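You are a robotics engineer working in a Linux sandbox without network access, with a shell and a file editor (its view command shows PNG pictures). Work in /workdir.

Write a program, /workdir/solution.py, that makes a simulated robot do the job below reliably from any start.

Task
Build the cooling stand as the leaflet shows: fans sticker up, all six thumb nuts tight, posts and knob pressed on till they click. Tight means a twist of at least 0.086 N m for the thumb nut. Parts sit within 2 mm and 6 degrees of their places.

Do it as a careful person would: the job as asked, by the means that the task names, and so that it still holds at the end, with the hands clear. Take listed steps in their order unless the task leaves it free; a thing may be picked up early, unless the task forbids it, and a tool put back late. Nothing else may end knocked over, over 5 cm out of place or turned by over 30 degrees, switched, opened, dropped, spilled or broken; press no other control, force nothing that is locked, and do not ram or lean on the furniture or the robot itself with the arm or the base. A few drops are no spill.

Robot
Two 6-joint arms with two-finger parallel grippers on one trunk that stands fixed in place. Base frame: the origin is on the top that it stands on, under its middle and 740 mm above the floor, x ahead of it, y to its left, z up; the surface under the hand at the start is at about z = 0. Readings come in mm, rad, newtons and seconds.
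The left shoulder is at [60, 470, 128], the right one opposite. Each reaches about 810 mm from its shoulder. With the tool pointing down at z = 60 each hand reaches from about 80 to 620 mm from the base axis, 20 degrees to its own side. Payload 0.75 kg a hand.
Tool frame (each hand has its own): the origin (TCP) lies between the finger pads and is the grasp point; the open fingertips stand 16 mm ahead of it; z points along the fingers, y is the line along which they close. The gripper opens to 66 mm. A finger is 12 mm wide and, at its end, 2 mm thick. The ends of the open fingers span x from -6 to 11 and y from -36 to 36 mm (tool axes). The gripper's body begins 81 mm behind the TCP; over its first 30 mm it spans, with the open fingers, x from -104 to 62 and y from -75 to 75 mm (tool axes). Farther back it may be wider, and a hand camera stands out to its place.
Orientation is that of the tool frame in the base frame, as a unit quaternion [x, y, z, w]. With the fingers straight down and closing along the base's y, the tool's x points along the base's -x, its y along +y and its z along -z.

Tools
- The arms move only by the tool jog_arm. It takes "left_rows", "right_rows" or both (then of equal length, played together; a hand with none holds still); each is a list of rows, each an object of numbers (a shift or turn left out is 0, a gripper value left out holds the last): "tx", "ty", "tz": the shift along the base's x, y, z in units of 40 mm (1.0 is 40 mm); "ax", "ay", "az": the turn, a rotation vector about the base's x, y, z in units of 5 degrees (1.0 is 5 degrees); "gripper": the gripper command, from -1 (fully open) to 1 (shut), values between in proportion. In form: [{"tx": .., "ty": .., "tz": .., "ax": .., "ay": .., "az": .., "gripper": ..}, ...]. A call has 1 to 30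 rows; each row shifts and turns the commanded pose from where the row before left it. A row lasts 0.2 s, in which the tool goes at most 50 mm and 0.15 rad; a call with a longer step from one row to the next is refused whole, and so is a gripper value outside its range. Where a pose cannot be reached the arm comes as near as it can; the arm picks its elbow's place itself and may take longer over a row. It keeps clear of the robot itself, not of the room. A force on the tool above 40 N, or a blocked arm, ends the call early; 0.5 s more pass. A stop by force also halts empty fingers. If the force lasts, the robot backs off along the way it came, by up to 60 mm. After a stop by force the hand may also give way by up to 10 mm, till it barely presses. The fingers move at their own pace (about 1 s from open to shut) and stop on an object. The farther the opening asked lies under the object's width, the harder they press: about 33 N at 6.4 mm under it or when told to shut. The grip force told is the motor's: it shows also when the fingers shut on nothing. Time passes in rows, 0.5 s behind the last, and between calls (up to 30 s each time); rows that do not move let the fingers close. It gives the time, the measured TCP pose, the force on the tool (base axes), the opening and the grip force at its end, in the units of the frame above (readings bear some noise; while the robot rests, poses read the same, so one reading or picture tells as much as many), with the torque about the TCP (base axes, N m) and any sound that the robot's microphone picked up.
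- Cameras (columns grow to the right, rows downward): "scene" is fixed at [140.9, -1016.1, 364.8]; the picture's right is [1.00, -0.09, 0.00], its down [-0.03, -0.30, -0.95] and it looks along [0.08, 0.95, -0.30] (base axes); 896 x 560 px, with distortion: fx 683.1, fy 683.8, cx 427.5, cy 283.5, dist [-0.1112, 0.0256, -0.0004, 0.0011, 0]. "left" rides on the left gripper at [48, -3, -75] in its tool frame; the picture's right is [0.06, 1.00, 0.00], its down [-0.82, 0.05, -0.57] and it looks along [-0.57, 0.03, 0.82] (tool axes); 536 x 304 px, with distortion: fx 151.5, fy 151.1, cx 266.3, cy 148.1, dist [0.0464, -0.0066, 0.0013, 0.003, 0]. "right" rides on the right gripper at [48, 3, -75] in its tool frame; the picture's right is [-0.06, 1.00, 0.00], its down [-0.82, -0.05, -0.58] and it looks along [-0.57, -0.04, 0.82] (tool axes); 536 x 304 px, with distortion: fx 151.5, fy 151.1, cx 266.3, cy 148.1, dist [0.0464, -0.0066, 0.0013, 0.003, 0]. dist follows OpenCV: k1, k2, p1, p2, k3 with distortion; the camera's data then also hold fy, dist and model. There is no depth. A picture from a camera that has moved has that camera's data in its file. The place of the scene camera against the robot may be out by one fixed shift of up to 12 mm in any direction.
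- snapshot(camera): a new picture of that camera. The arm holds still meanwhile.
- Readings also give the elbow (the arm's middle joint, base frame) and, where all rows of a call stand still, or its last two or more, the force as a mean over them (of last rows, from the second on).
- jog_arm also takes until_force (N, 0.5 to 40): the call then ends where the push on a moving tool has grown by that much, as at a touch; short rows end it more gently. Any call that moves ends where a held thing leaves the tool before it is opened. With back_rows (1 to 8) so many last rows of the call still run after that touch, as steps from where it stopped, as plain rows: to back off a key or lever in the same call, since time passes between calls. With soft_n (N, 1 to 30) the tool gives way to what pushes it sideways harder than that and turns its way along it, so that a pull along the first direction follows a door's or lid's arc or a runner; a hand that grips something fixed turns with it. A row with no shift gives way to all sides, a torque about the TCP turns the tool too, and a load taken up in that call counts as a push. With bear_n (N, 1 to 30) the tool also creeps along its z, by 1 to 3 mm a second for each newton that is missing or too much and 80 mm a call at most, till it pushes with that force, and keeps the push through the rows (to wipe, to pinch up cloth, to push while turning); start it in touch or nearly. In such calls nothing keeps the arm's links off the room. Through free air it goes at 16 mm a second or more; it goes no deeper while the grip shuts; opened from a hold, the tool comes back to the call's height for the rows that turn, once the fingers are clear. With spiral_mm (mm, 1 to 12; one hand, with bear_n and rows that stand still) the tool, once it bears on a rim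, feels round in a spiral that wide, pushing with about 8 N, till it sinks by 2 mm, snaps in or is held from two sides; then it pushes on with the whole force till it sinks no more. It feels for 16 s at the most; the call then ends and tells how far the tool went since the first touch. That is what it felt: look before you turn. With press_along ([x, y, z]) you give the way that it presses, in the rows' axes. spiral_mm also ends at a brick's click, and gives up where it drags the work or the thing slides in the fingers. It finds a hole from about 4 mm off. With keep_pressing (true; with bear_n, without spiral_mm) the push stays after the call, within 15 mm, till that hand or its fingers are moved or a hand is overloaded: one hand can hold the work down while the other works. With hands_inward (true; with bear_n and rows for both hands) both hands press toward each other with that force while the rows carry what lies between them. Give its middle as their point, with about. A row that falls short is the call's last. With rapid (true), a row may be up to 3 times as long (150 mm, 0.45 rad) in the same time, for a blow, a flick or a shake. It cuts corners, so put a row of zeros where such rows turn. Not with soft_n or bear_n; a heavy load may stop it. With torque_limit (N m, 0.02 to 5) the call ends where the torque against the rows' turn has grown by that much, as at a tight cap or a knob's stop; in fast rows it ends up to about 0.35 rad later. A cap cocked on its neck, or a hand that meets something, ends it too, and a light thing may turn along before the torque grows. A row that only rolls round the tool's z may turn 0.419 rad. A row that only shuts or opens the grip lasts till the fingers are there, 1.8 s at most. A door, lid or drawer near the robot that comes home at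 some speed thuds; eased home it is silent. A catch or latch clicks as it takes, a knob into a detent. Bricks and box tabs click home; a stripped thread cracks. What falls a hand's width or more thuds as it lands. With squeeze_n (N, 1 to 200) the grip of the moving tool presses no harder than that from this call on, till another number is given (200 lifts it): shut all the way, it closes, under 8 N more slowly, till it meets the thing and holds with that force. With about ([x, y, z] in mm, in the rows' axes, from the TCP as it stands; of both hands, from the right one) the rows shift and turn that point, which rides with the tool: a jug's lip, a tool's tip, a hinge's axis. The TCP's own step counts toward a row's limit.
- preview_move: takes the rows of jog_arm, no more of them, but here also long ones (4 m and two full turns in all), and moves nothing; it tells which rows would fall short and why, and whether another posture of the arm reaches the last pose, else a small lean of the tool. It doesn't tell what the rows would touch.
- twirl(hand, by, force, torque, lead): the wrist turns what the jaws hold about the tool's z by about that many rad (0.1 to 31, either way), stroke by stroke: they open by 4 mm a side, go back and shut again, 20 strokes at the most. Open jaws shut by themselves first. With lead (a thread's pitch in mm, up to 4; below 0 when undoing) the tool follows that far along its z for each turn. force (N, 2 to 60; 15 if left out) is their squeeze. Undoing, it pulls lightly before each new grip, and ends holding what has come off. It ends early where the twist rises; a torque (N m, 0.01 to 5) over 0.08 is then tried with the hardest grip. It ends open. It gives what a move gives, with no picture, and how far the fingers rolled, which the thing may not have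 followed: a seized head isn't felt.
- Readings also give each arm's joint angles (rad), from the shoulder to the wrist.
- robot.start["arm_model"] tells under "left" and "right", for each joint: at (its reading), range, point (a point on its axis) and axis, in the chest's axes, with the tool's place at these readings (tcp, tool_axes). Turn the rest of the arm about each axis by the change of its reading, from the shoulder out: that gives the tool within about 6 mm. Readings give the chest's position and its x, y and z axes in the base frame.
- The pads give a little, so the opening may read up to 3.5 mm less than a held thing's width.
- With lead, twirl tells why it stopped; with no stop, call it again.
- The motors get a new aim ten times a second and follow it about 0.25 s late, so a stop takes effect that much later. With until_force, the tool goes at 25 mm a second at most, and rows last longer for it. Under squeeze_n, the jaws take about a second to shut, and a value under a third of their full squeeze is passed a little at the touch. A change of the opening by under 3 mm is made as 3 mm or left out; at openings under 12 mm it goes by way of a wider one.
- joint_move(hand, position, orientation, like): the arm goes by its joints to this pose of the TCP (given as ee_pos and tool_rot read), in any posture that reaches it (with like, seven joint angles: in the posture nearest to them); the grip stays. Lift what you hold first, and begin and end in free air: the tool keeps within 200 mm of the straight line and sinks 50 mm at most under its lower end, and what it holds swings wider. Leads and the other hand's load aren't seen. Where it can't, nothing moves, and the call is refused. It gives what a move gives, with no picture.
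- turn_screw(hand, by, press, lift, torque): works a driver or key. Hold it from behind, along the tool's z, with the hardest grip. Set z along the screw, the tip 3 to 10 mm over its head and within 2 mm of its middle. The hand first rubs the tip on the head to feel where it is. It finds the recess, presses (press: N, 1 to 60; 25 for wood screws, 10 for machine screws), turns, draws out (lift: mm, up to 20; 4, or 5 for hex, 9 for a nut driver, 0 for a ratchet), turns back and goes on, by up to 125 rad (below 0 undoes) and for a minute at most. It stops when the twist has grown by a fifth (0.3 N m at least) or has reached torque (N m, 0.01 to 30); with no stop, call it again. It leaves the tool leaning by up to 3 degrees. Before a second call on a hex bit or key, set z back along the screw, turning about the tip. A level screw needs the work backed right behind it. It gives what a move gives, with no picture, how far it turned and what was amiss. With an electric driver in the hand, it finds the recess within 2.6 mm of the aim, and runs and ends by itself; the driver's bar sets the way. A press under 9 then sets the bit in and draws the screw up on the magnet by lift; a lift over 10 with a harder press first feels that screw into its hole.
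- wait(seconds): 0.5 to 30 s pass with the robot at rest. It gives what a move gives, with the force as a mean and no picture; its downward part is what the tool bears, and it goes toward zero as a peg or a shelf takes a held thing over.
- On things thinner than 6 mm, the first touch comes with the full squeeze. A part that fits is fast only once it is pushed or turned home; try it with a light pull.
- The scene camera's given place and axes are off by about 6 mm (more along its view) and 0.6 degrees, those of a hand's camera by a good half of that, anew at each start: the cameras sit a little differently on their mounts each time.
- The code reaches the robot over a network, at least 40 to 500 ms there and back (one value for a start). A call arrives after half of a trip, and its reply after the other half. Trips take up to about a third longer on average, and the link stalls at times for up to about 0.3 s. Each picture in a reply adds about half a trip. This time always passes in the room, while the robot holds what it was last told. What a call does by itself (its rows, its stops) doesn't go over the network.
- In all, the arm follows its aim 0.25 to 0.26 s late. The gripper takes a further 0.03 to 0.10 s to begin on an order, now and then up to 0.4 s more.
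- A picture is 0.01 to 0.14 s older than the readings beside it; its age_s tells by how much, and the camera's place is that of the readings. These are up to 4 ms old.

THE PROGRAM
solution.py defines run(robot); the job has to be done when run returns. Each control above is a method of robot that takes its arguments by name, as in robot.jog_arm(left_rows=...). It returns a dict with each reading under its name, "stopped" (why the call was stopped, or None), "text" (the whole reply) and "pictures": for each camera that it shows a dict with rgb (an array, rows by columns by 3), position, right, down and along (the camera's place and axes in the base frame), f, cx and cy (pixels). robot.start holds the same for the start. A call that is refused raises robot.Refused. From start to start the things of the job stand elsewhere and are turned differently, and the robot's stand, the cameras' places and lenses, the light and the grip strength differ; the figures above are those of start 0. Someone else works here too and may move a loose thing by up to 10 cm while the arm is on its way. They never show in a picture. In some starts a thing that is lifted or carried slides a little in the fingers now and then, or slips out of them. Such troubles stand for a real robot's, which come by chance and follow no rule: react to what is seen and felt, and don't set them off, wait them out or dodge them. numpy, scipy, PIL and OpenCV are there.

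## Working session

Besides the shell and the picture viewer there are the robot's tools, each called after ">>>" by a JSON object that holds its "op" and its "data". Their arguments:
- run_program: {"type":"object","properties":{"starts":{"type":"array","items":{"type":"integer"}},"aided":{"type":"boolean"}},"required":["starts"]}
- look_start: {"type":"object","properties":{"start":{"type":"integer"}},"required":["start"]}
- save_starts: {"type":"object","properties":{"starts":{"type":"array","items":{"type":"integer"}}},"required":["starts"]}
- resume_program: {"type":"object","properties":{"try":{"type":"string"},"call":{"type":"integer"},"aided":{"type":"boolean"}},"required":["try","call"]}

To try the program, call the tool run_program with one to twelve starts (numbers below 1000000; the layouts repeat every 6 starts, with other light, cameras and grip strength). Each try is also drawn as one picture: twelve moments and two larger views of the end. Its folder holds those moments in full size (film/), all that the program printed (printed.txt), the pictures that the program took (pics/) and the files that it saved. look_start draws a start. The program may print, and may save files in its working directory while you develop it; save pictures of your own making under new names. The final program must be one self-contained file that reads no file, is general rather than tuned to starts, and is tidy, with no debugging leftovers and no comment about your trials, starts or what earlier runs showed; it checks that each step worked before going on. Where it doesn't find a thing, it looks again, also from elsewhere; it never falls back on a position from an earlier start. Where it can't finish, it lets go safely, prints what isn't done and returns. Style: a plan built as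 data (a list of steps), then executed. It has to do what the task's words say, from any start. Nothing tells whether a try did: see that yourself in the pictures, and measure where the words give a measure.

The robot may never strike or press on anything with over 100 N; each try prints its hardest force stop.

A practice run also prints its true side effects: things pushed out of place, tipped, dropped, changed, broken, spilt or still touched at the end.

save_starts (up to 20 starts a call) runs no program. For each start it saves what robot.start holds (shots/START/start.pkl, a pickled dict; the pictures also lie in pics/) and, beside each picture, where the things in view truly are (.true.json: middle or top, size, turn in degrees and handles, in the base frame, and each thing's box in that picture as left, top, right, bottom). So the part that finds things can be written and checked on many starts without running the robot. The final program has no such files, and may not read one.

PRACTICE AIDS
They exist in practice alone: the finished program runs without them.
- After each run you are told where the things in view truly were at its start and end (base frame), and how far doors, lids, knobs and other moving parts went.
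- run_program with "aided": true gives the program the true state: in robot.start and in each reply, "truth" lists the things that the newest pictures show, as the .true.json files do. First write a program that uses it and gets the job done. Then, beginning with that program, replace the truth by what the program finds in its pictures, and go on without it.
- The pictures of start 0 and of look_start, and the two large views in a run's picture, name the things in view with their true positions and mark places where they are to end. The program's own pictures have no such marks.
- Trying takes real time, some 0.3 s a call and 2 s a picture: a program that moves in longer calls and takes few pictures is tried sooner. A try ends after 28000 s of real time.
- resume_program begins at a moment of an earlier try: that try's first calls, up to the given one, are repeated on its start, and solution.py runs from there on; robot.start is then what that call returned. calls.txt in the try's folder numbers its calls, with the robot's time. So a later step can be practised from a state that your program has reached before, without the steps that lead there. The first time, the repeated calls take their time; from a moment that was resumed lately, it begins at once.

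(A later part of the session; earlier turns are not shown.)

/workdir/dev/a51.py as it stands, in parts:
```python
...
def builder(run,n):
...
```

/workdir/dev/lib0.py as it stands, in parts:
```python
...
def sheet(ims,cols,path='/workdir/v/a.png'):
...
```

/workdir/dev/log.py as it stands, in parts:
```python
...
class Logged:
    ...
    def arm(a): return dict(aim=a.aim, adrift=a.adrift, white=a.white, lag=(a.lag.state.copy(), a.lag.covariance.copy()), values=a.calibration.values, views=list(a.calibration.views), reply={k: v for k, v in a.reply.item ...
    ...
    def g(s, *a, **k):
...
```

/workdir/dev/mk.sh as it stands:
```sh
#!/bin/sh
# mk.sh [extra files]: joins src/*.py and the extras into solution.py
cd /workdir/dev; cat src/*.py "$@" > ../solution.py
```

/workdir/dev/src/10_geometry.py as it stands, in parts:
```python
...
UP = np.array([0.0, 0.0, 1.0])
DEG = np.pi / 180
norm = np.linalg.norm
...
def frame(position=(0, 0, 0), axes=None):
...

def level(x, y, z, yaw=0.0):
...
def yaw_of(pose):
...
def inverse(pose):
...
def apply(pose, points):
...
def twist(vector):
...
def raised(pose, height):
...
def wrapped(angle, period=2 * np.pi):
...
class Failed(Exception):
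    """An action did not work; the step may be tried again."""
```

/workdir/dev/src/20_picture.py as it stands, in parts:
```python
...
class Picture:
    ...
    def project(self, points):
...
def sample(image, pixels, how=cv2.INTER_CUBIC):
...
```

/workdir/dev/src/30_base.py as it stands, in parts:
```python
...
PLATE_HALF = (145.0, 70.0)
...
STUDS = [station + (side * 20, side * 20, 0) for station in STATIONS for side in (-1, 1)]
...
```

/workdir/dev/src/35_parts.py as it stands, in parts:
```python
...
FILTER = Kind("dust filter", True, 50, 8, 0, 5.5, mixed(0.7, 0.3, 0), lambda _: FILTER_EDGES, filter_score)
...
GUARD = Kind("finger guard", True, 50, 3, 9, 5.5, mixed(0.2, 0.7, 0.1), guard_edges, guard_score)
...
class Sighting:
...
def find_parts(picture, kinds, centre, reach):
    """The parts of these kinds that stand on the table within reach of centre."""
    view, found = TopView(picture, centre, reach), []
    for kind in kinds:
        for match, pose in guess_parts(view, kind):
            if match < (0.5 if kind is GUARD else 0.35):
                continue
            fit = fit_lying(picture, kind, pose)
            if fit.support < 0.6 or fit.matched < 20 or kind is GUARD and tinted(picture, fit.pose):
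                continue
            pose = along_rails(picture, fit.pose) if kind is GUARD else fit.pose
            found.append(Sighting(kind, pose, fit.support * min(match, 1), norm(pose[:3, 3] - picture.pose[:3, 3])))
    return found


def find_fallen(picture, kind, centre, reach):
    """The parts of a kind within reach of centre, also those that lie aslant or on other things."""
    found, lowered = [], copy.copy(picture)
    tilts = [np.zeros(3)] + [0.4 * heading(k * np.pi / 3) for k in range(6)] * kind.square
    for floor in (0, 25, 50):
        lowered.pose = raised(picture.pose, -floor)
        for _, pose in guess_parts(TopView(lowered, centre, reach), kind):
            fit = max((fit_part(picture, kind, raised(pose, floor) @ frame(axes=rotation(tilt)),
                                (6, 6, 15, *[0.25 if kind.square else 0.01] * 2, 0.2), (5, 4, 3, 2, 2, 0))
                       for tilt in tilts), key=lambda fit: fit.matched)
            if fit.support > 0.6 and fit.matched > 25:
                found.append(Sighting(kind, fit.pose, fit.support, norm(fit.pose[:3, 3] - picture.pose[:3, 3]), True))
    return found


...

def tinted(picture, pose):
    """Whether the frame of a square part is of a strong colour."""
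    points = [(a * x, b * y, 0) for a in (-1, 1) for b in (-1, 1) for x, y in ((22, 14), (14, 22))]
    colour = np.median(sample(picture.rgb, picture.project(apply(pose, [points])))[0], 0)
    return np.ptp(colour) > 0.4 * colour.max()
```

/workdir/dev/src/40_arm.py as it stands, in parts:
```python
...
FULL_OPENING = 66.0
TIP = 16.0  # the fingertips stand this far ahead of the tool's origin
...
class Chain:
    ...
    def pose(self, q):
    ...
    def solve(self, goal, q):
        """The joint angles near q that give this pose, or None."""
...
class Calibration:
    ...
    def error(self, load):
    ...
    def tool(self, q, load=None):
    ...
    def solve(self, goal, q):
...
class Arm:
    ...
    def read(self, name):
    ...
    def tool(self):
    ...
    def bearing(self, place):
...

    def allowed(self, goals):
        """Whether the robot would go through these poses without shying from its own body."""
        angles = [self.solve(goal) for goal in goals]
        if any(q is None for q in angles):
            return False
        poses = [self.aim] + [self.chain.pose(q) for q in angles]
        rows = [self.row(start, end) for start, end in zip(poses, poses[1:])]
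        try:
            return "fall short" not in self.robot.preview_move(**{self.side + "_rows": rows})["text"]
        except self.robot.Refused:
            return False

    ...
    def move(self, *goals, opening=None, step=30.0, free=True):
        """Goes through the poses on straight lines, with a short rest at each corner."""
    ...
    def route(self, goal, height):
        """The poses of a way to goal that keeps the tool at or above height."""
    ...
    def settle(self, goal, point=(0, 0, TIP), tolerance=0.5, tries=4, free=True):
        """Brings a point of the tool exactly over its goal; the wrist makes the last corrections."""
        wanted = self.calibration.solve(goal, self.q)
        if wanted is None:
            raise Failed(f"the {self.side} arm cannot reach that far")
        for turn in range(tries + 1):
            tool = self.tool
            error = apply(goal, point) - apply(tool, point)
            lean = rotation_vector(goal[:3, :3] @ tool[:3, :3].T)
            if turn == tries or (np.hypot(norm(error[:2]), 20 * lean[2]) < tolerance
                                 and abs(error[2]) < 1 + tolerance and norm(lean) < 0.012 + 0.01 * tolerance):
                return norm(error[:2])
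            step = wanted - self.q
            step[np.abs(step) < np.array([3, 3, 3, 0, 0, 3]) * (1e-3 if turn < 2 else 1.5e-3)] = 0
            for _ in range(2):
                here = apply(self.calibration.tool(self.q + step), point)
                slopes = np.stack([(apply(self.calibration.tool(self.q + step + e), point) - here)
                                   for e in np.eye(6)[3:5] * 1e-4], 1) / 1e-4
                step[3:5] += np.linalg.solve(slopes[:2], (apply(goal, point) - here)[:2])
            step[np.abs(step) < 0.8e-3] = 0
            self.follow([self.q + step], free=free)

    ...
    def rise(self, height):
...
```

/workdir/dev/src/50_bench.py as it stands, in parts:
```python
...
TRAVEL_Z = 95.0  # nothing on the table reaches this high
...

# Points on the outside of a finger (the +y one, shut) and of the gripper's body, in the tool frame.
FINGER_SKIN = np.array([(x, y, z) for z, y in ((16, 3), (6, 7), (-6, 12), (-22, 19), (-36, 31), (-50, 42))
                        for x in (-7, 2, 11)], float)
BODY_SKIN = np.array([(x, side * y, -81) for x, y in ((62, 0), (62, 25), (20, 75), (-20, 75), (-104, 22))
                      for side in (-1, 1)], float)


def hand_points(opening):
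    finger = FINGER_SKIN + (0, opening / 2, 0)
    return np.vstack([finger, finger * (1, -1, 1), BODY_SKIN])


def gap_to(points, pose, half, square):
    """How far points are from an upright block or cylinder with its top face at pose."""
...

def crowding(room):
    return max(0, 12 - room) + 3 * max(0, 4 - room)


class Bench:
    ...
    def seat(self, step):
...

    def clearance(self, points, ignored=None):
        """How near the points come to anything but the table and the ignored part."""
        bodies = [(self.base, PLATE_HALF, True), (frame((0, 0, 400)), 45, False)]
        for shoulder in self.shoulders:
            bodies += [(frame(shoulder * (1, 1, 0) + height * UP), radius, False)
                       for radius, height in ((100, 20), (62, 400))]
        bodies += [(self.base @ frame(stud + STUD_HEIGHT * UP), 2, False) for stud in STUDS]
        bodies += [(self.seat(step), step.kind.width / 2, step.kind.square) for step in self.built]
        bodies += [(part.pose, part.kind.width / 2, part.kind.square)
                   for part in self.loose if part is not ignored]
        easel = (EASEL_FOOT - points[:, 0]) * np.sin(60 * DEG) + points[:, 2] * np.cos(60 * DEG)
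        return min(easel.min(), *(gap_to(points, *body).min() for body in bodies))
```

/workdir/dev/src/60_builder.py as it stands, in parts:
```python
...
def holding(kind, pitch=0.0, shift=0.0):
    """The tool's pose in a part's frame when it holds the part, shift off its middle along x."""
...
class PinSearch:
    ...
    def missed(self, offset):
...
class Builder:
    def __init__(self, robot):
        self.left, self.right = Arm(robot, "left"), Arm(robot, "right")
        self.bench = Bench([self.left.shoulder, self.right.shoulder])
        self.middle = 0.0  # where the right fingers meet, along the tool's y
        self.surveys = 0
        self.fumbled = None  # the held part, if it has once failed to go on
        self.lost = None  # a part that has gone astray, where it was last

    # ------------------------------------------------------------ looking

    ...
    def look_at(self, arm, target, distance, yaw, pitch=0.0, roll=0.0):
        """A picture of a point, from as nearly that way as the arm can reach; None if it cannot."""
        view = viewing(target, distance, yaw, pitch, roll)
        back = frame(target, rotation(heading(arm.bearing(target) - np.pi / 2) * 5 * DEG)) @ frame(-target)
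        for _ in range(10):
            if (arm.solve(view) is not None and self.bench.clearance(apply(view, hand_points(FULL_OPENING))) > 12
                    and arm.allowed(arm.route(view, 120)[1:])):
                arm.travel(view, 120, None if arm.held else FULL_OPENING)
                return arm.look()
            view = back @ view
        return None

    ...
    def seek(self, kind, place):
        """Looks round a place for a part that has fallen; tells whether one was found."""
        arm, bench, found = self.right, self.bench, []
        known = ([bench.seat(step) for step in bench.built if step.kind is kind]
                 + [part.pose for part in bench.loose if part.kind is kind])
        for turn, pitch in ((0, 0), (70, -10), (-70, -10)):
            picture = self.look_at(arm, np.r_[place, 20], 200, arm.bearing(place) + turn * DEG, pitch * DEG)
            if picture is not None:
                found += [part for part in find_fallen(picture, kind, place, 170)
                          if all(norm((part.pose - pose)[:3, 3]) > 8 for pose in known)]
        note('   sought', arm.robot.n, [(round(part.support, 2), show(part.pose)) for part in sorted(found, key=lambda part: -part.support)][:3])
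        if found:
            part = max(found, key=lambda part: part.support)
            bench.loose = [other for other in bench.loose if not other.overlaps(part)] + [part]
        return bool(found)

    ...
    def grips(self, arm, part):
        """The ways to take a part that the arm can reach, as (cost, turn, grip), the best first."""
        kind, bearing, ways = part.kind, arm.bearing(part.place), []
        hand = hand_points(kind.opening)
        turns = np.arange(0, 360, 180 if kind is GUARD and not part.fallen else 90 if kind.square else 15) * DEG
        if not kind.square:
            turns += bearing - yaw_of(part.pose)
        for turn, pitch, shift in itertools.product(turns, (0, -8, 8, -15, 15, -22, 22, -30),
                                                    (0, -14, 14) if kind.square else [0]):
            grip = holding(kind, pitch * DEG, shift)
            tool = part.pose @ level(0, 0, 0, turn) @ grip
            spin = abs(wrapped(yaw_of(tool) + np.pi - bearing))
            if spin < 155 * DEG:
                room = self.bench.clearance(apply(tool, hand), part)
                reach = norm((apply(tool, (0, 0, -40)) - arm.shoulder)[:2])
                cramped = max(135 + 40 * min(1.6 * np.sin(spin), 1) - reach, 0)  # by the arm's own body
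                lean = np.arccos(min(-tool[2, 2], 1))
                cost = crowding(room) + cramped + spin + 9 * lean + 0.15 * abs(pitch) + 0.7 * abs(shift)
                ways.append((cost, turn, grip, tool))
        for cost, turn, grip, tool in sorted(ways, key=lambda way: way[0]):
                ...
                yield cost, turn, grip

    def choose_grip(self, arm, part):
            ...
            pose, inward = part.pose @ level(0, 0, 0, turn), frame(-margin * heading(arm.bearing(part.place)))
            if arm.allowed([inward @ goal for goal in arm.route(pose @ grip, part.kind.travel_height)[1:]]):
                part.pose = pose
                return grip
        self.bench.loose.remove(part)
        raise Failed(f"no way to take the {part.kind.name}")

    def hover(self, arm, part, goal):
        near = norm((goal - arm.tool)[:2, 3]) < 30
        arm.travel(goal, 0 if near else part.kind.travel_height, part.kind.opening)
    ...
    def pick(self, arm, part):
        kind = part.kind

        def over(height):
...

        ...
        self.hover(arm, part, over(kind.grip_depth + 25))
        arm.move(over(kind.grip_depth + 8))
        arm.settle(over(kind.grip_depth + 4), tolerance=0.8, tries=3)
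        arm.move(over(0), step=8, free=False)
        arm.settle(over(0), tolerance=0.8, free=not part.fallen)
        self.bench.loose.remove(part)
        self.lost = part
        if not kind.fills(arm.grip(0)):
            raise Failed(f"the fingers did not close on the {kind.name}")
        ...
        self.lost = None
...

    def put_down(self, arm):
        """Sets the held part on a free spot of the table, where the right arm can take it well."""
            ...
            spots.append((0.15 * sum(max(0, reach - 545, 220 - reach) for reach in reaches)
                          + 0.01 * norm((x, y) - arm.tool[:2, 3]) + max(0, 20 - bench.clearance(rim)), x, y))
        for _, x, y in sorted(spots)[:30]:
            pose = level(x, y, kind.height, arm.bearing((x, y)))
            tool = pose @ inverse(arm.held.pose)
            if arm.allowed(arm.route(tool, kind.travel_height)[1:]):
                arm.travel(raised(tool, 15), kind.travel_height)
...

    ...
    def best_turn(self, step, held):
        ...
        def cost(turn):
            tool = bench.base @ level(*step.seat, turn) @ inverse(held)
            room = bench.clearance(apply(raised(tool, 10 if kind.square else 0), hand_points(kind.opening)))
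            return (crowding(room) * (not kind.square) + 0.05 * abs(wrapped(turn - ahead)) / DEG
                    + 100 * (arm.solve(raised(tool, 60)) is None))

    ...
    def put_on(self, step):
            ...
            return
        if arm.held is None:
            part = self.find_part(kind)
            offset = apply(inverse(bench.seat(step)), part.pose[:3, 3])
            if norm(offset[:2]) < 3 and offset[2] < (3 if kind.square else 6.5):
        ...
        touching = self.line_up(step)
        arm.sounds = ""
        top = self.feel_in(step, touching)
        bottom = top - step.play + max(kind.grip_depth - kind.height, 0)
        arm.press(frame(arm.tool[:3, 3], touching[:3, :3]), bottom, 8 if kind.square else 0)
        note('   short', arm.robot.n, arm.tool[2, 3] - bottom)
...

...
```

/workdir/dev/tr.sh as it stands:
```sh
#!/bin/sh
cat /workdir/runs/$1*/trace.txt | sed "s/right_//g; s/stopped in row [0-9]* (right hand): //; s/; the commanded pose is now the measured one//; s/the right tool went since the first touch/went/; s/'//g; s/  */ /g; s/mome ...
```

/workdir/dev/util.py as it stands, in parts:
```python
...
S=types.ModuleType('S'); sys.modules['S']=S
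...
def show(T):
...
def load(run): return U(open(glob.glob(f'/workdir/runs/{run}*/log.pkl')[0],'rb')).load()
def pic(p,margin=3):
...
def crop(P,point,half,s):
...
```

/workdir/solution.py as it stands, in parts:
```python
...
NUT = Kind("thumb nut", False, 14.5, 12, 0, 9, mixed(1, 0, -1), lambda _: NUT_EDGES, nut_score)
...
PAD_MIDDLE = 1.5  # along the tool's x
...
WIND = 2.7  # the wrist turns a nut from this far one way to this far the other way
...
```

```bash
cd /workdir/dev; cp -r src src_ctx5; python3 - <<'EOF'
import re
def sub(f,a,b,c=1):
    s=open(f).read(); assert s.count(a)>=1,(f,a); assert c!=1 or s.count(a)==1,(f,a,s.count(a)); open(f,'w').write(s.replace(a,b))
B='src/50_bench.py'
sub(B,'''# Points on the outside of a finger (the +y one, shut) and of the gripper's body, in the tool frame.
FINGER_SKIN = np.array([(x, y, z) for z, y in ((16, 3), (6, 7), (-6, 12), (-22, 19), (-36, 31), (-50, 42))
                        for x in (-7, 2, 11)], float)
''','''# Points on the outside of a finger (the +y one, shut) and of the gripper's body, in the tool frame.
FINGER_SKIN = np.array([(x, y, z) for z, y in ((16, 3), (11, 5), (6, 7), (0, 10), (-6, 12), (-14, 16), (-22, 19),
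                                               (-29, 25), (-36, 31), (-50, 42))
                        for x in np.linspace(-7, 11, 7)], float)
''')
sub(B,'''def hand_points(opening):
    finger = FINGER_SKIN + (0, opening / 2, 0)
    return np.vstack([finger, finger * (1, -1, 1), BODY_SKIN])
''','''def hand_points(opening, width=None):
    """Points on the hand, and where its fingers pass as they shut down to width."""
    finger = np.vstack([FINGER_SKIN + (0, half, 0) for half in np.arange(opening / 2, (width or opening) / 2 - 3, -3)])
    return np.vstack([finger, finger * (1, -1, 1), BODY_SKIN])
''')
sub(B,'''def crowding(room):
    return max(0, 12 - room) + 3 * max(0, 4 - room)
''','''def crowding(gaps):
    """What it costs to come this near to things."""
    return sum(weight * np.maximum(room - gaps, 0).sum() for room, weight in ((12, 0.7), (4, 3), (1.5, 15)))
''')
sub(B,'''    def clearance(self, points, ignored=None):
        """How near the points come to anything but the table and the ignored part."""
''','''    def gaps(self, points, ignored=None):
        """How near the points come to each thing but the table and the ignored part."""
''')
sub(B,'''        return min(easel.min(), *(gap_to(points, *body).min() for body in bodies))
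''','''        return np.array([easel.min()] + [gap_to(points, *body).min() for body in bodies])

    def could_be_new(self, picture, part):
        """Whether a fallen part lies neither in line with a known one of its kind nor inside anything built."""
        def sight_line(pose):
            line = pose[:3, 3] - picture.pose[:3, 3]
            return line * part.distance / norm(line)

        known = ([self.seat(step) for step in self.built if step.kind is part.kind]
                 + [other.pose for other in self.loose if other.kind is part.kind])
        solids = [(self.base, PLATE_HALF, True)] + [(self.seat(step), step.kind.width / 2, step.kind.square)
                                                    for step in self.built]
        corners = part.kind.corners(part.pose)
        points = np.vstack([corners, (corners + corners.mean(0)) / 2])
        return (all(norm(sight_line(pose) - sight_line(part.pose)) > 8 for pose in known) and points[:, 2].min() > -6
                and all(gap_to(points, *solid).min() > -6 for solid in solids))
''')
P='src/35_parts.py'
sub(P,"kind is GUARD and tinted(picture, fit.pose):","kind is GUARD and not black_frame(picture, fit.pose):")
sub(P,'''            if fit.support > 0.6 and fit.matched > 25:
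''','''            if fit.support > 0.7 and fit.matched > 25 and (kind is not GUARD or black_frame(picture, fit.pose)):
''')
sub(P,'''def tinted(picture, pose):
    """Whether the frame of a square part is of a strong colour."""
    points = [(a * x, b * y, 0) for a in (-1, 1) for b in (-1, 1) for x, y in ((22, 14), (14, 22))]
    colour = np.median(sample(picture.rgb, picture.project(apply(pose, [points])))[0], 0)
    return np.ptp(colour) > 0.4 * colour.max()
''','''def black_frame(picture, pose):
    """Whether the frame of a square part is colourless and darker than what lies round it."""
    def colour(out):
        points = [(a * x, b * y, 0) for a in (-1, 1) for b in (-1, 1) for x, y in ((out, 14), (14, out))]
        return np.median(sample(picture.rgb, picture.project(apply(pose, [points])))[0], 0)

    return np.ptp(colour(22)) < 0.4 * colour(22).max() and colour(22).mean() < 0.8 * colour(36).mean()
''')
A='src/40_arm.py'
sub(A,'''    def allowed(self, goals):
        """Whether the robot would go through these poses without shying from its own body."""
        angles = [self.solve(goal) for goal in goals]
        if any(q is None for q in angles):
''','''    def allowed(self, goal, height):
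        """Whether the robot would travel to goal without shying from its own body."""
        angles = [None] if self.solve(goal) is None else [self.solve(pose) for pose in self.route(goal, height)[1:]]
        if any(q is None for q in angles):
''')
sub(A,'''                return norm(error[:2])
''','''                return norm(error[:2])
            if turn and norm(error) > 6.5:
                raise Failed(f"something is in the {self.side} hand's way")
''')
U='src/60_builder.py'
sub(U,'''            if (arm.solve(view) is not None and self.bench.clearance(apply(view, hand_points(FULL_OPENING))) > 12
                    and arm.allowed(arm.route(view, 120)[1:])):
''','''            if self.bench.gaps(apply(view, hand_points(FULL_OPENING))).min() > 12 and arm.allowed(view, 120):
''')
sub(U,'''        known = ([bench.seat(step) for step in bench.built if step.kind is kind]
                 + [part.pose for part in bench.loose if part.kind is kind])
''','')
sub(U,'''                found += [part for part in find_fallen(picture, kind, place, 170)
                          if all(norm((part.pose - pose)[:3, 3]) > 8 for pose in known)]
''','''                found += [part for part in find_fallen(picture, kind, place, 170) if bench.could_be_new(picture, part)]
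''')
sub(U,"hand = hand_points(kind.opening)\n","hand = hand_points(kind.opening, kind.width)\n")
sub(U,'''                room = self.bench.clearance(apply(tool, hand), part)
''','''                points = np.vstack([apply(tool + frame(height * part.pose[:3, 2]) - np.eye(4), hand)
                                    for height in ((0, 8, 16, 26) if part.fallen else [0])])
                tight = crowding(self.bench.gaps(points, part)) + 20 * max(-points[:, 2].min(), 0)
                tried = sum(norm((tool - other)[:3, 3]) < 8 and abs(tool[:3, 1] @ other[:3, 1]) > 0.9
                            for other in self.missed)
''')
sub(U,"cost = crowding(room) + cramped + spin","cost = tight + 30 * tried + cramped + spin")
sub(U,'''            if arm.allowed([inward @ goal for goal in arm.route(pose @ grip, part.kind.travel_height)[1:]]):
''','''            if arm.allowed(inward @ pose @ grip, part.kind.travel_height):
''')
sub(U,'''        self.lost = None  # a part that has gone astray, where it was last
''','''        self.lost = None  # a part that has gone astray, where it was last
        self.missed = []  # tool poses at which taking a part went wrong
''')
sub(U,'''        arm.move(over(kind.grip_depth + 8))
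''','''        self.bench.loose.remove(part)
        self.lost = part
        self.missed.append(over(0))
        arm.move(over(kind.grip_depth + 8))
''')
sub(U,'''        arm.settle(over(kind.grip_depth + 4), tolerance=0.8, tries=3)
''','''        arm.settle(over(kind.grip_depth + 4), tolerance=0.8, tries=3, free=not part.fallen)
''')
sub(U,'''free=not part.fallen)
        self.bench.loose.remove(part)
        self.lost = part
''','''free=not part.fallen)
''')
sub(U,'''        self.lost = None
        arm.rise(25)
''','''        self.lost, self.missed = None, []
        arm.rise(25)
''')
sub(U,"max(0, 20 - bench.clearance(rim))","max(0, 20 - bench.gaps(rim).min())")
sub(U,'''        for _, x, y in sorted(spots)[:30]:
''','''        for _, x, y in sorted(spots)[:100]:
''')
sub(U,"if arm.allowed(arm.route(tool, kind.travel_height)[1:]):","if arm.allowed(tool, kind.travel_height):")
sub(U,'''            room = bench.clearance(apply(raised(tool, 10 if kind.square else 0), hand_points(kind.opening)))
            return (crowding(room) * (not kind.square) + 0.05''','''            tight = 0 if kind.square else crowding(bench.gaps(apply(tool, hand_points(kind.opening))))
            return (tight + 0.05''')
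sub(U,'''            return
        if arm.held is None:
''','''            return
        arm.sounds = ""
        if arm.held is None:
''')
sub(U,'''        arm.sounds = ""
        top = self.feel_in''','''        top = self.feel_in''')
EOF
grep -n "clearance\|tinted\|allowed" src/*.py
```

```text
src/40_arm.py:213:    def allowed(self, goal, height):
src/60_builder.py:93:            if self.bench.gaps(apply(view, hand_points(FULL_OPENING))).min() > 12 and arm.allowed(view, 120):
src/60_builder.py:241:            if arm.allowed(inward @ pose @ grip, part.kind.travel_height):
src/60_builder.py:291:            if arm.allowed(tool, kind.travel_height):
```

```bash
cd /workdir/dev; cat > a54.py <<'EOF'
from util import *
R=[]
def colour(picture,pose,out):
    points = [(a * x, b * y, 0) for a in (-1, 1) for b in (-1, 1) for x, y in ((out, 14), (14, out))]
    return np.median(sample(picture.rgb, picture.project(apply(pose, [points])))[0], 0)
def bf(picture,pose):
    a,b=colour(picture,pose,22),colour(picture,pose,36); R.append((a.mean()/b.mean(),np.ptp(a)/a.max(),*pose[:2,3])); return True
S.black_frame=bf
for s in range(30,42):
    D=load(f'020_start{s}'); R.clear()
    for p in D['pics']:
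        if p['by']=='survey' and p['n']<100:
            P=pic(p); find_parts(P,[GUARD],apply(p['pose'],(0,0,200))[:2],220)
    A=np.array(R); g=A[A[:,3]<-330]; o=A[A[:,3]>=-330]
    print(s,len(g),'ratio',np.percentile(g[:,0],[0,50,100]),'tint',g[:,1].max().round(2),'others',o[:,:2].round(2).tolist())
EOF
python3 a54.py
```

```text
30 9 ratio [0.41 0.62 0.77] tint 0.07 others [[1.03, 0.65], [0.88, 0.69]]
31 9 ratio [0.41 0.52 0.75] tint 0.14 others [[0.7, 0.67], [0.7, 0.67], [0.84, 0.74]]
32 10 ratio [0.37 0.53 0.7 ] tint 0.12 others []
33 6 ratio [0.47 0.55 0.76] tint 0.17 others [[0.67, 0.68], [0.67, 0.68], [0.67, 0.68], [0.96, 0.64], [0.72, 0.68], [0.72, 0.68], [0.64, 0.68], [0.64, 0.68]]
34 7 ratio [0.45 0.52 0.65] tint 0.22 others [[0.63, 0.46], [0.63, 0.67], [0.63, 0.67], [0.87, 0.62], [0.61, 0.64], [0.66, 0.71]]
35 10 ratio [0.46 0.54 0.76] tint 0.17 others [[0.8, 0.71], [0.79, 0.71], [0.76, 0.72]]
36 12 ratio [0.4  0.58 0.75] tint 0.46 others [[0.92, 0.18], [0.83, 0.69]]
37 10 ratio [0.44 0.6  0.73] tint 0.08 others [[0.49, 0.7], [0.7, 0.7], [0.95, 0.63], [0.73, 0.64]]
38 11 ratio [0.47 0.56 0.79] tint 0.16 others []
39 4 ratio [0.53 0.59 0.72] tint 0.12 others [[0.66, 0.64], [0.66, 0.64], [0.68, 0.61]]
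40 8 ratio [0.47 0.54 0.75] tint 0.21 others [[0.87, 0.74], [0.52, 0.66], [0.96, 0.66], [0.66, 0.72]]
41 10 ratio [0.52 0.56 0.75] tint 0.17 others [[0.76, 0.65], [0.76, 0.65], [0.76, 0.65], [0.87, 0.67], [0.89, 0.67], [0.89, 0.67]]
```

```bash
cd /workdir/dev; cat > a55.py <<'EOF'
from a51 import *
import time
for run,n,ns,kind in (('022_start45',226,(227,240),FILTER),('022_start46',272,(273,286),FILTER),('022_start46',272,(345,354),FILTER),('022_start42',568,(569,583),GUARD),('022_start42',746,(747,761),GUARD)):
    B,D=builder(run,n); a=B.right; found=[]
    for p in D['pics']:
        if ns[0]<=p['n']<=ns[1] and p['by']=='seek':
            P=pic(p); B.bench.base=p['base']; B.bench.built=[t for t in plan if t.name in p['built']]
            c=apply(p['pose'],(0,0,0)); place=(p['tool']@np.r_[48-.26*200,0,-75+.966*200,1])[:2]
            F=find_fallen(P,kind,place,170)
            found+=[f for f in F if B.bench.could_be_new(P,f)]
    print(run,ns,[(round(f.support,2),show(f.pose).round()) for f in found][:5])
    if found:
        f=max(found,key=lambda f:f.support); t=time.time()
        for c,turn,g in list(itertools.islice(B.grips(a,f),4)): print('   ',round(c),round(turn/DEG),'pitch',round(np.arctan2(g[0,2],-g[2,2])/DEG),'x',round(apply(g,(0,0,TIP))[0]),B.bench.gaps(apply(f.pose@level(0,0,0,turn)@g,hand_points(66,50)),f).min().round(1))
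        print('   time',round(time.time()-t,1))
EOF
python3 a55.py
```

```text
022_start45 (227, 240) [(np.float64(0.98), array([ 227., -130.,   39.,   -6.,  -10.,   68.])), (np.float64(0.98), array([ 228., -130.,   40.,   -6.,  -10.,   68.])), (np.float64(1.0), array([ 228., -131.,   41.,   -7.,  -10.,   68.])), (np.float64(1.0), array([ 228., -131.,   41.,   -7.,  -10.,   68.])), (np.float64(1.0), array([ 228., -131.,   42.,   -7.,  -10.,   68.]))]
    24 0 pitch -8 x 1 1.4
    28 0 pitch -8 x 15 2.5
    29 270 pitch -8 x -13 2.7
    30 270 pitch -15 x -13 3.0
   time 0.4
022_start46 (273, 286) [(np.float64(1.0), array([ 239., -274.,   51.,   -0.,   41.,   11.]))]
    74 180 pitch -30 x 1 -0.9
    78 0 pitch 22 x -12 -0.6
    78 0 pitch 15 x 2 -1.1
    80 0 pitch 22 x 2 -1.0
   time 0.5
022_start46 (345, 354) [(np.float64(0.97), array([ 237., -277.,   35.,    0.,   -1.,    6.])), (np.float64(0.75), array([ 237., -277.,   35.,   -1.,    0.,   74.])), (np.float64(0.93), array([ 237., -277.,   36.,   -0.,    1.,    6.])), (np.float64(0.94), array([ 237., -278.,   35.,   -1.,   -1.,    6.])), (np.float64(0.94), array([ 237., -278.,   35.,   -1.,   -1.,    6.]))]
    23 90 pitch 0 x 2 1.1
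    25 270 pitch 0 x 2 1.1
    32 90 pitch -8 x 1 0.8
    35 90 pitch 0 x -12 1.0
   time 0.4
022_start42 (569, 583) [(np.float64(0.99), array([ 284., -195.,   52.,   -1.,    0.,    6.])), (np.float64(0.99), array([ 284., -195.,   52.,   -1.,    0.,    6.])), (np.float64(1.0), array([ 284., -196.,   52.,    1.,    1.,    6.])), (np.float64(1.0), array([ 284., -196.,   52.,    1.,    1.,    6.])), (np.float64(1.0), array([ 284., -195.,   52.,   -2.,   -0.,    6.]))]
    22 0 pitch 0 x 2 1.9
    24 180 pitch 0 x 2 1.9
    25 0 pitch 8 x 2 1.9
    26 0 pitch -8 x 1 1.9
   time 0.5
022_start42 (747, 761) [(np.float64(0.7), array([ 283., -210.,   57.,  -21.,  -13.,   -1.]))]
    35 270 pitch -30 x 15 4.5
    36 90 pitch 22 x -12 3.1
    37 90 pitch 8 x -12 3.2
    38 270 pitch -22 x 15 3.1
   time 0.4
```

```bash
cd /workdir/dev; sed -i 's/< 0.8 \* colour(36)/< 0.88 * colour(36)/' src/35_parts.py; cat > a56.py <<'EOF'
from a51 import *
B,D=builder('022_start46',272); a=B.right
p=[p for p in D['pics'] if p['n']==290][0]; B.bench.base=p['base']; B.bench.built=[t for t in plan if t.name in p['built']]
B.bench.loose=[l for l in B.bench.loose if l.kind is not FILTER]
pose=twist(np.r_[238.23,-273.97,51.34,np.array([-.33,41.34,10.58])*DEG]); f=Sighting(FILTER,pose,1,1,True)
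print('studs in part frame',[apply(inverse(pose)@B.bench.base,s+34*UP).round() for s in STUDS[4:]],[apply(inverse(pose)@B.bench.base,s).round() for s in STUDS[4:]])
for turn in (0,180):
  for pitch in (0,15,22,30,-22,-30,-38,-45):
    for shift in (0,-14,14):
        T=pose@level(0,0,0,turn*DEG)@holding(FILTER,pitch*DEG,shift)
        g=B.bench.gaps(apply(T,hand_points(66,50)),f)
        if g.min()>1: print(turn,pitch,shift,g.min().round(1),g.argmin(),'spin',round(wrapped(yaw_of(T)+np.pi-a.bearing(f.place))/DEG),a.solve(T) is not None)
sheet([crop(pic(p),pose[:3,3],70,4)],1)
EOF
python3 a56.py
```

```text
studs in part frame [array([-22.,  19.,  -6.]), array([ -8., -34.,  10.])] [array([  1.,  17., -32.]), array([ 14., -36., -16.])]
```

View /workdir/v/a.png

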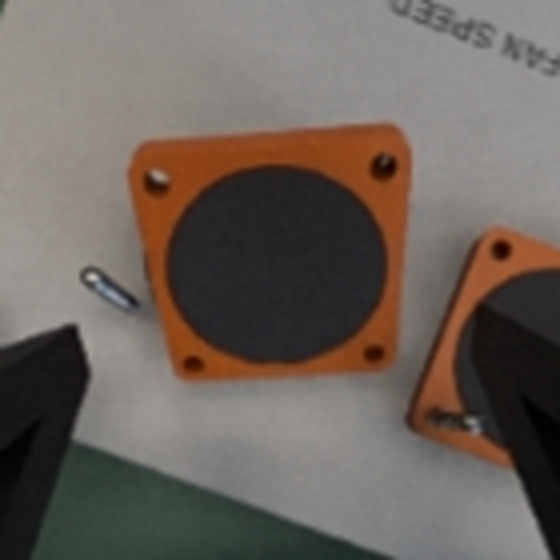

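```bash
cd /workdir/dev; cat >> a56.py <<'EOF'
print('all studs',[apply(inverse(pose)@B.bench.base,s+34*UP).round() for s in STUDS])
R=[]
for turn,pitch,shift,op in itertools.product((0,90,180,270),(0,15,22,30,38,45,-15,-22,-30,-38,-45),(0,-14,14,-19,19),(66,58)):
        T=pose@level(0,0,0,turn*DEG)@holding(FILTER,pitch*DEG,shift)
        g=B.bench.gaps(apply(T,hand_points(op,50)),f); R.append((g.min().round(1),turn,pitch,shift,op,g.argmin(),round(wrapped(yaw_of(T)+np.pi-a.bearing(f.place))/DEG),a.solve(T) is not None))
for r in sorted(R,reverse=True)[:14]: print(*r)
EOF
python3 a56.py | tail -15
```

```text
all studs [array([ 30., 156.,  28.]), array([ 43., 103.,  44.]), array([ 4., 87., 11.]), array([17., 35., 27.]), array([-22.,  19.,  -6.]), array([ -8., -34.,  10.])]
4.8 0 45 -19 58 12 -38 True
4.7 0 38 -19 66 12 -38 True
4.6 0 45 -19 66 12 -38 True
4.6 0 38 -19 58 12 -38 True
4.5 0 30 -19 66 12 -37 True
4.4 0 30 -19 58 12 -37 True
3.8 180 -45 19 58 12 142 True
3.7 180 -38 19 66 12 142 True
3.6 180 -30 19 66 12 143 True
3.6 180 -38 19 58 12 142 True
3.6 180 -45 19 66 12 142 True
3.5 0 22 -19 66 12 -37 True
3.5 0 22 -19 58 12 -37 True
3.4 180 -30 19 58 12 143 True
```

```bash
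cd /workdir/dev; cat > ed.py <<'EOF'
def sub(f,a,b,c=1):
    f={'G':'10_geometry','P':'20_picture','S':'30_base','K':'35_parts','A':'40_arm','B':'50_bench','U':'60_builder','R':'70_run'}.get(f,f); f=f'/workdir/dev/src/{f}.py'
    s=open(f).read(); assert s.count(a)>=1,(f,a); assert c!=1 or s.count(a)==1,(f,a,s.count(a)); open(f,'w').write(s.replace(a,b))
EOF
python3 - <<'EOF'
from ed import sub
sub('U','''        for turn, pitch, shift in itertools.product(turns, (0, -8, 8, -15, 15, -22, 22, -30),
                                                    (0, -14, 14) if kind.square else [0]):
''','''        pitches = (0, -8, 8, -15, 15, -22, 22, -30) + (30, -38, 38) * part.fallen
        shifts = (0, -12, 12) + (-19, 19) * part.fallen if kind.square else [0]
        for turn, pitch, shift in itertools.product(turns, pitches, shifts):
''')
sub('U','''                points = np.vstack([apply(tool + frame(height * part.pose[:3, 2]) - np.eye(4), hand)
                                    for height in ((0, 8, 16, 26) if part.fallen else [0])])
''','''                points = apply(tool, hand)
''')
sub('U','''            return part.pose @ raised(grip, height)
''','''            return raised(part.pose @ grip, height)
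''')
sub('U',"raised(over(0), kind.grip_depth + max(TRAVEL_Z - part.pose[2, 3], 45)))","over(kind.grip_depth + max(TRAVEL_Z - part.pose[2, 3], 45)))")
sub('U',"            if arm.allowed(tool, kind.travel_height):","            if bench.gaps(apply(tool, hand_points(kind.opening))).min() > 3 and arm.allowed(tool, kind.travel_height):")
sub('U','''        self.pick(self.right, part)

''','''        self.pick(self.right, part)
        held = self.right.held.pose
        if part.fallen and (abs(held[0, 3]) > 9 or abs(held[0, 2]) > np.sin(20 * DEG)):  # too awkward to work with
            self.pick(self.right, self.put_down(self.right))

''')
EOF
python3 a55.py | cut -c1-150; grep -n "def holding" -A6 src/60_builder.py;  grep -n "holding(" src/60_builder.py
```

```text
022_start45 (227, 240) [(np.float64(0.98), array([ 227., -130.,   39.,   -6.,  -10.,   68.])), (np.float64(0.98), array([ 228., -130.,   40.,   -6.,  
    24 0 pitch -8 x 1 1.4
    27 0 pitch -8 x 13 2.4
    30 270 pitch -15 x -11 3.4
    30 0 pitch -8 x 20 2.9
   time 0.3
022_start46 (273, 286) [(np.float64(1.0), array([ 239., -274.,   51.,   -0.,   41.,   11.]))]
    30 0 pitch 30 x -17 4.3
    30 0 pitch 38 x -17 4.5
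    34 180 pitch -38 x 20 3.5
    34 180 pitch -30 x 20 3.4
   time 0.4
022_start46 (345, 354) [(np.float64(0.97), array([ 237., -277.,   35.,    0.,   -1.,    6.])), (np.float64(0.75), array([ 237., -277.,   35.,   -1.,  
    23 90 pitch 0 x 2 1.1
    25 270 pitch 0 x 2 1.1
    32 90 pitch -8 x 1 0.8
    33 90 pitch 0 x -10 1.0
   time 0.4
022_start42 (569, 583) [(np.float64(0.99), array([ 284., -195.,   52.,   -1.,    0.,    6.])), (np.float64(0.99), array([ 284., -195.,   52.,   -1.,  
    22 0 pitch 0 x 2 1.9
    24 180 pitch 0 x 2 1.9
    25 0 pitch 8 x 2 1.9
    26 0 pitch -8 x 1 1.9
   time 0.4
022_start42 (747, 761) [(np.float64(0.7), array([ 283., -210.,   57.,  -21.,  -13.,   -1.]))]
    34 90 pitch 38 x -10 4.7
    34 90 pitch 30 x -10 3.6
    34 90 pitch 8 x -17 4.5
    34 90 pitch 0 x -18 4.2
   time 0.4
48:def holding(kind, pitch=0.0, shift=0.0):
49-    """The tool's pose in a part's frame when it holds the part, shift off its middle along x."""
50-    axes = pointing_down((0, 0, 0), 0, pitch)[:3, :3]
51-    depth = kind.grip_depth - 5 * abs(np.sin(pitch))
52-    return frame((shift, 0, -0.6 * depth) - axes @ (PAD_MIDDLE, 0, TIP - 0.4 * depth), axes)
53-
54-
48:def holding(kind, pitch=0.0, shift=0.0):
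219:            grip = holding(kind, pitch * DEG, shift)
422:            return holding(NUT, top, arm.bearing(top) + WIND) @ frame((PAD_MIDDLE - offset, 0, 0))
```

```bash
cd /workdir/dev; grep -n "def holding" -A8 src_ctx4/60_builder.py; grep -n "def holding" -A8 ../runs/020_start30/*.py 2>/dev/null | head -12; ls ../runs/020_start30 | head
```

```text
47:def holding(kind, top, yaw, pitch=0.0):
48-    """The tool pose that has a part between its fingertips; top is the middle of its top face."""
49-    axes = pointing_down((0, 0, 0), yaw, pitch)[:3, :3]
50-    depth = kind.grip_depth - 5 * abs(np.sin(pitch))
51-    pads = top - 0.6 * depth * UP
52-    return frame(pads - axes @ (PAD_MIDDLE, 0, TIP - 0.4 * depth), axes)
53-
54-
55-class PinSearch:
1055:def holding(kind, top, yaw, pitch=0.0):
1056-    """The tool pose that has a part between its fingertips; top is the middle of its top face."""
1057-    axes = pointing_down((0, 0, 0), yaw, pitch)[:3, :3]
1058-    depth = kind.grip_depth - 5 * abs(np.sin(pitch))
1059-    pads = top - 0.6 * depth * UP
1060-    return frame(pads - axes @ (PAD_MIDDLE, 0, TIP - 0.4 * depth), axes)
1061-
1062-
1063-class PinSearch:
calls.txt
film
film.png
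log.pkl
pics
printed.txt
solution.py
states
trace.txt
```

```bash
cd /workdir/dev; python3 - <<'EOF'
from ed import sub
sub('U','''            return holding(NUT, top, arm.bearing(top) + WIND) @ frame((PAD_MIDDLE - offset, 0, 0))
''','''            return level(*top, arm.bearing(top) + WIND) @ holding(NUT) @ frame((PAD_MIDDLE - offset, 0, 0))
''')
EOF
echo "WANT=lambda t: t.name.endswith(' 1') or t.kind is POST; GIVE_UP=3" > c_short.py; ./mk.sh log.py e13.py c_short.py; python3 -c "import ast;ast.parse(open('../solution.py').read())"
```

```text
(no output)
```

>>> {"op": "run_program", "data": {"starts": [30,35], "aided": true}}

```text
start 30: the program ran to its end; ended at 1068 s after 628 calls; force stops 0; side effects: none; picture: runs/023_start30/film.png
truly, at the start (base frame, mm): cooling stand base middle [274.0, -206.0, 31.0], turned -85.0 degrees; dust filter middle [198.0, 60.0, 4.0], turned -81.0 degrees; white fan middle [104.0, -21.0, 8.0], turned -71.0 degrees; finger guard middle [268.0, -420.0, 11.0], turned -84.0 degrees; dust filter middle [309.0, 107.0, 4.0], turned -69.0 degrees; white fan middle [280.0, 4.0, 8.0], turned -89.0 degrees; finger guard middle [349.0, -411.0, 11.0], turned -84.0 degrees; dust filter middle [406.0, 96.0, 4.0], turned -80.0 degrees; white fan middle [421.0, -31.0, 8.0], turned -92.0 degrees; finger guard middle [431.0, -402.0, 11.0], turned -84.0 degrees; thumb nut middle [419.0, -179.0, 6.0], turned 127.0 degrees; thumb nut middle [399.0, -93.0, 6.0], turned 96.0 degrees; thumb nut middle [384.0, -168.0, 6.0], turned 99.0 degrees; thumb nut middle [405.0, -246.0, 6.0], turned 80.0 degrees; thumb nut middle [447.0, -247.0, 6.0], turned 80.0 degrees; thumb nut middle [422.0, -313.0, 6.0], turned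 66.0 degrees
truly, at the end (base frame, mm): cooling stand base middle [271.0, -207.0, 31.0], turned -83.0 degrees; dust filter middle [277.0, -131.0, 32.0], turned -173.0 degrees; white fan middle [104.0, -21.0, 8.0], turned -71.0 degrees; finger guard middle [268.0, -420.0, 11.0], turned -84.0 degrees; dust filter middle [309.0, 107.0, 4.0], turned -69.0 degrees; white fan middle [276.0, -131.0, 43.0], turned -83.0 degrees; finger guard middle [277.0, -132.0, 52.0], turned 7.0 degrees; dust filter middle [406.0, 96.0, 4.0], turned -80.0 degrees; white fan middle [421.0, -31.0, 8.0], turned -92.0 degrees; finger guard middle [431.0, -402.0, 11.0], turned -84.0 degrees; thumb nut middle [419.0, -179.0, 6.0], turned 127.0 degrees; thumb nut middle [255.0, -114.0, 60.0], turned 68.0 degrees; thumb nut middle [384.0, -168.0, 6.0], turned 99.0 degrees; thumb nut middle [405.0, -246.0, 6.0], turned 80.0 degrees; thumb nut middle [447.0, -247.0, 6.0], turned 80.0 degrees; thumb nut middle [422.0, -313.0, 6.0], turned 66.0 degrees
done; retries 0

start 35: the program ran to its end; ended at 520 s after 280 calls; force stops 0; side effects: none; picture: runs/023_start35/film.png
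truly, at the start (base frame, mm): cooling stand base middle [224.0, -209.0, 31.0], turned -68.0 degrees; dust filter middle [226.0, 123.0, 4.0], turned -82.0 degrees; white fan middle [145.0, 2.0, 8.0], turned -95.0 degrees; finger guard middle [261.0, -418.0, 11.0], turned -90.0 degrees; dust filter middle [296.0, 97.0, 4.0], turned -87.0 degrees; white fan middle [313.0, -8.0, 8.0], turned -90.0 degrees; finger guard middle [343.0, -418.0, 11.0], turned -90.0 degrees; dust filter middle [382.0, 123.0, 4.0], turned -77.0 degrees; white fan middle [429.0, 4.0, 8.0], turned -90.0 degrees; finger guard middle [425.0, -418.0, 11.0], turned -90.0 degrees; thumb nut middle [400.0, -47.0, 6.0], turned 59.0 degrees; thumb nut middle [425.0, -213.0, 6.0], turned 72.0 degrees; thumb nut middle [377.0, -118.0, 6.0], turned 103.0 degrees; thumb nut middle [371.0, -240.0, 6.0], turned 125.0 degrees; thumb nut middle [402.0, -284.0, 6.0], turned 84.0 degrees; thumb nut middle [427.0, -353.0, 6.0], turned 55.0 degrees
truly, at the end (base frame, mm): cooling stand base middle [224.0, -209.0, 31.0], turned -68.0 degrees; dust filter middle [226.0, 123.0, 4.0], turned -82.0 degrees; white fan middle [145.0, 2.0, 8.0], turned -95.0 degrees; finger guard middle [261.0, -418.0, 11.0], turned -90.0 degrees; dust filter middle [210.0, -133.0, 32.0], turned 112.0 degrees; white fan middle [210.0, -134.0, 44.0], turned -158.0 degrees; finger guard middle [305.0, -367.0, 2.0], turned -73.0 degrees; dust filter middle [382.0, 123.0, 4.0], turned -77.0 degrees; white fan middle [429.0, 4.0, 8.0], turned -90.0 degrees; finger guard middle [425.0, -418.0, 11.0], turned -90.0 degrees; thumb nut middle [400.0, -47.0, 6.0], turned 59.0 degrees; thumb nut middle [425.0, -213.0, 6.0], turned 72.0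 degrees; thumb nut middle [377.0, -118.0, 6.0], turned 103.0 degrees; thumb nut middle [371.0, -240.0, 6.0], turned 125.0 degrees; thumb nut middle [402.0, -284.0, 6.0], turned 84.0 degrees; thumb nut middle [427.0, -353.0, 6.0], turned 55.0 degrees
gave up at finger guard 1
```

```bash
cd /workdir/dev; ./tr.sh 023_start35 | sed -n '/^finger guard 1/,$p' | cut -c1-150 | head -50; ./tr.sh 023_start30 | grep "grasp\|check\|pressed" | cut -c1-120 | tail -20
```

```text
finger guard 1 193 t 320.1
 grasp right finger guard [ 341.31 -422.86 10.83] spin -10 pitch 0 x 2
 again 0.83 [ 341.1 -422.64 11.41 -0.1 0.23 -0.81]
 grasp right finger guard [ 341.1 -422.64 11.41] spin -10 pitch 0 x 2
 again 0.88 [ 341.61 -422.31 11.53 -0.07 0.37 -0.87]
 settle 201 0.34 dz 0.69 lean [ 0.19 0.06 -0.24]
 settle 205 0.22 dz 0.39 lean [ 0.26 0.05 -0.29]
 grip 206 0 -> 49.0 26.8 tool [ 342.95 -421.49 22.3 ]
 took 206 [-0. 0.85 -0. -0.15 -0. 0.29]
 FAILED 208 the right arm stopped: the held thing left the tool
finger guard 1 208 t 346.5
 grip 209 12.0 -> 11.9 0.1 tool [ 293.09 -301.87 109.66]
 base again 0.98 181 [ 225.57 -213.41 28.12 -0. -0. -69.14]
 sought 224 [(np.float64(0.9), array([ 304.5 , -370.96, 6.43, 1.15, 11.91, 17.39])), (np.float64(0.79), array([ 297.12, -362.29, 36.8 , 19.06, 6.54, 1
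 grasp right finger guard [ 304.5 -370.96 6.43] spin 87 pitch -8 x 13
 again 0.53 [ 304.65 -371.19 4.49 10.61 9.79 106.57]
 grasp right finger guard [ 304.65 -371.19 4.49] spin 87 pitch -8 x 13
 again 0.55 [ 304.91 -371.14 2.78 10.49 9.97 106.53]
 settle 232 0.52 dz 0.85 lean [ 0.03 0.05 -0.04]
 FAILED 234 something is in the right hands way
finger guard 1 234 t 404.7
 grip 235 66.0 -> 63.8 0.0 tool [ 304.86 -355.83 22.16]
 base again 0.97 181 [ 225.3 -213.15 28.03 -0.02 0.01 -69.11]
 sought 248 [(np.float64(0.75), array([ 296.76, -369.89, 17.19, 11.13, -40.57, 15.13]))]
 grasp right finger guard [ 296.76 -369.89 17.19] spin -5 pitch -38 x 20
 again 0.74 [ 297.11 -369.97 18.27 9.68 -39.08 14.64]
 grasp right finger guard [ 297.11 -369.97 18.27] spin -6 pitch -38 x 20
 again 0.63 [ 296.56 -370.02 13.39 15.86 -41.11 13.61]
 settle 257 0.35 dz -0.66 lean [ 0.25 -0.19 -0.05]
 settle 258 0.31 dz -0.64 lean [ 0.16 0.14 -0.2 ]
 grip 259 0 -> 0.0 20.9 tool [ 312.6 -369.63 39.59]
 FAILED 259 the fingers did not close on the finger guard
finger guard 1 259 t 463.9
 grip 260 12.0 -> 11.9 0.0 tool [ 312.7 -369.63 39.59]
 base again 0.96 182 [ 225.4 -213.36 27.79 -0.02 0.02 -69.12]
 sought 273 [(np.float64(0.75), array([ 298.38, -366.4 , 29.12, 0.8 , -35.58, 16.44])), (np.float64(0.75), array([ 298.36, -366.44, 29.54, 0.89, -35.8
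 grasp right finger guard [ 298.38 -366.4 29.12] spin -93 pitch -8 x 1
 again 0.38 [ 296.59 -367.23 29.16 24.9 -27.76 -65.18]
 FAILED 276 the finger guard is not where it was
 grip 277 66.0 -> 65.8 0.1 tool [ 291.7 -370.81 109.75]
 grasp right post [ 206.15 -452.9 48.32] spin 0 pitch 0 x 2
 grasp right post [ 206.31 -453.2 48.51] spin 0 pitch 0 x 2
 pressed 398 [-0.19 0.36 0.22] snap
 check 402 0.93 82 [ 0.12 -0.45 -0.57 -0.75 -0.21 0. ]
 grasp right post [ 355.02 -504.65 48.38] spin 0 pitch 0 x 2
 grasp right post [ 354.75 -504.94 48.41] spin 0 pitch 0 x 2
 pressed 441 [-0.02 0.4 -0.14] snap
 check 445 0.91 80 [ 0.09 -0.39 0.26 -0.93 -0.37 -0. ]
 grasp right post [ 143.61 -359.93 48.07] spin 0 pitch 0 x 2
 grasp right post [ 142.77 -359.95 48.65] spin 0 pitch 0 x 2
 pressed 485 [ 0.18 -0.11 -1.14] snap
 check 489 0.97 85 [ 0.34 -0.5 -0.23 -0.57 -0.83 -0. ]
 grasp right post [ 182.29 -514.74 48.51] spin 0 pitch -8 x 0
 grasp right post [ 182.58 -515.11 48.82] spin 0 pitch -8 x 0
 pressed 574 [ 0.73 -0.92 -0.04] snap
 check 578 0.98 86 [-0.02 -0.59 0.62 -0.54 -0.29 0. ]
 grasp right knob [ 424.77 -121.25 16.9 ] spin 15 pitch 0 x 2
 grasp right knob [ 425.82 -121.17 16.85] spin 15 pitch 0 x 2
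 pressed 620 [0.92 0.58 2.02] snap
 check 624 0.81 58 [ 0.08 -0.32 1.29 -0.71 0.25 0. ]
```

```bash
cd /workdir/dev; cat > a57.py <<'EOF'
from util import *
D=load('023_start35'); out=[]
for p in D['pics']:
    if 214<=p['n']<=276 and p['by'] in('seek','hover') and p['n'] not in (245,):
        t=[t for t in p['truth'] if 'guard' in t['name'] and abs(t['centre'][0]-305)<25 and abs(t['centre'][1]+367)<25]
        print(p['n'],p['by'],[(np.round(x['centre']),x.get('tilt'),x['yaw']) for x in t])
        if len(out)<8: out.append(cv2.putText(crop(pic(p),(303,-370,3),45,3),str(p['n']),(5,18),0,.6,(255,255,0),1))
sheet(out,4)
EOF
python3 a57.py
```

```text
218 seek [(array([ 305., -367.,    2.]), 0, -73.0)]
221 seek [(array([ 305., -367.,    2.]), 0, -73.0)]
224 seek [(array([ 305., -367.,    2.]), 0, -73.0)]
227 hover [(array([ 305., -367.,    2.]), 0, -73.0)]
230 hover [(array([ 305., -367.,    2.]), 0, -73.0)]
242 seek [(array([ 305., -367.,    2.]), 0, -73.0)]
248 seek [(array([ 305., -367.,    2.]), 0, -73.0)]
251 hover [(array([ 305., -367.,    2.]), 0, -73.0)]
254 hover [(array([ 305., -367.,    2.]), 0, -73.0)]
267 seek [(array([ 305., -367.,    2.]), 0, -73.0)]
270 seek [(array([ 305., -367.,    2.]), 0, -73.0)]
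273 seek [(array([ 305., -367.,    2.]), 0, -73.0)]
276 hover [(array([ 305., -367.,    2.]), 0, -73.0)]
```

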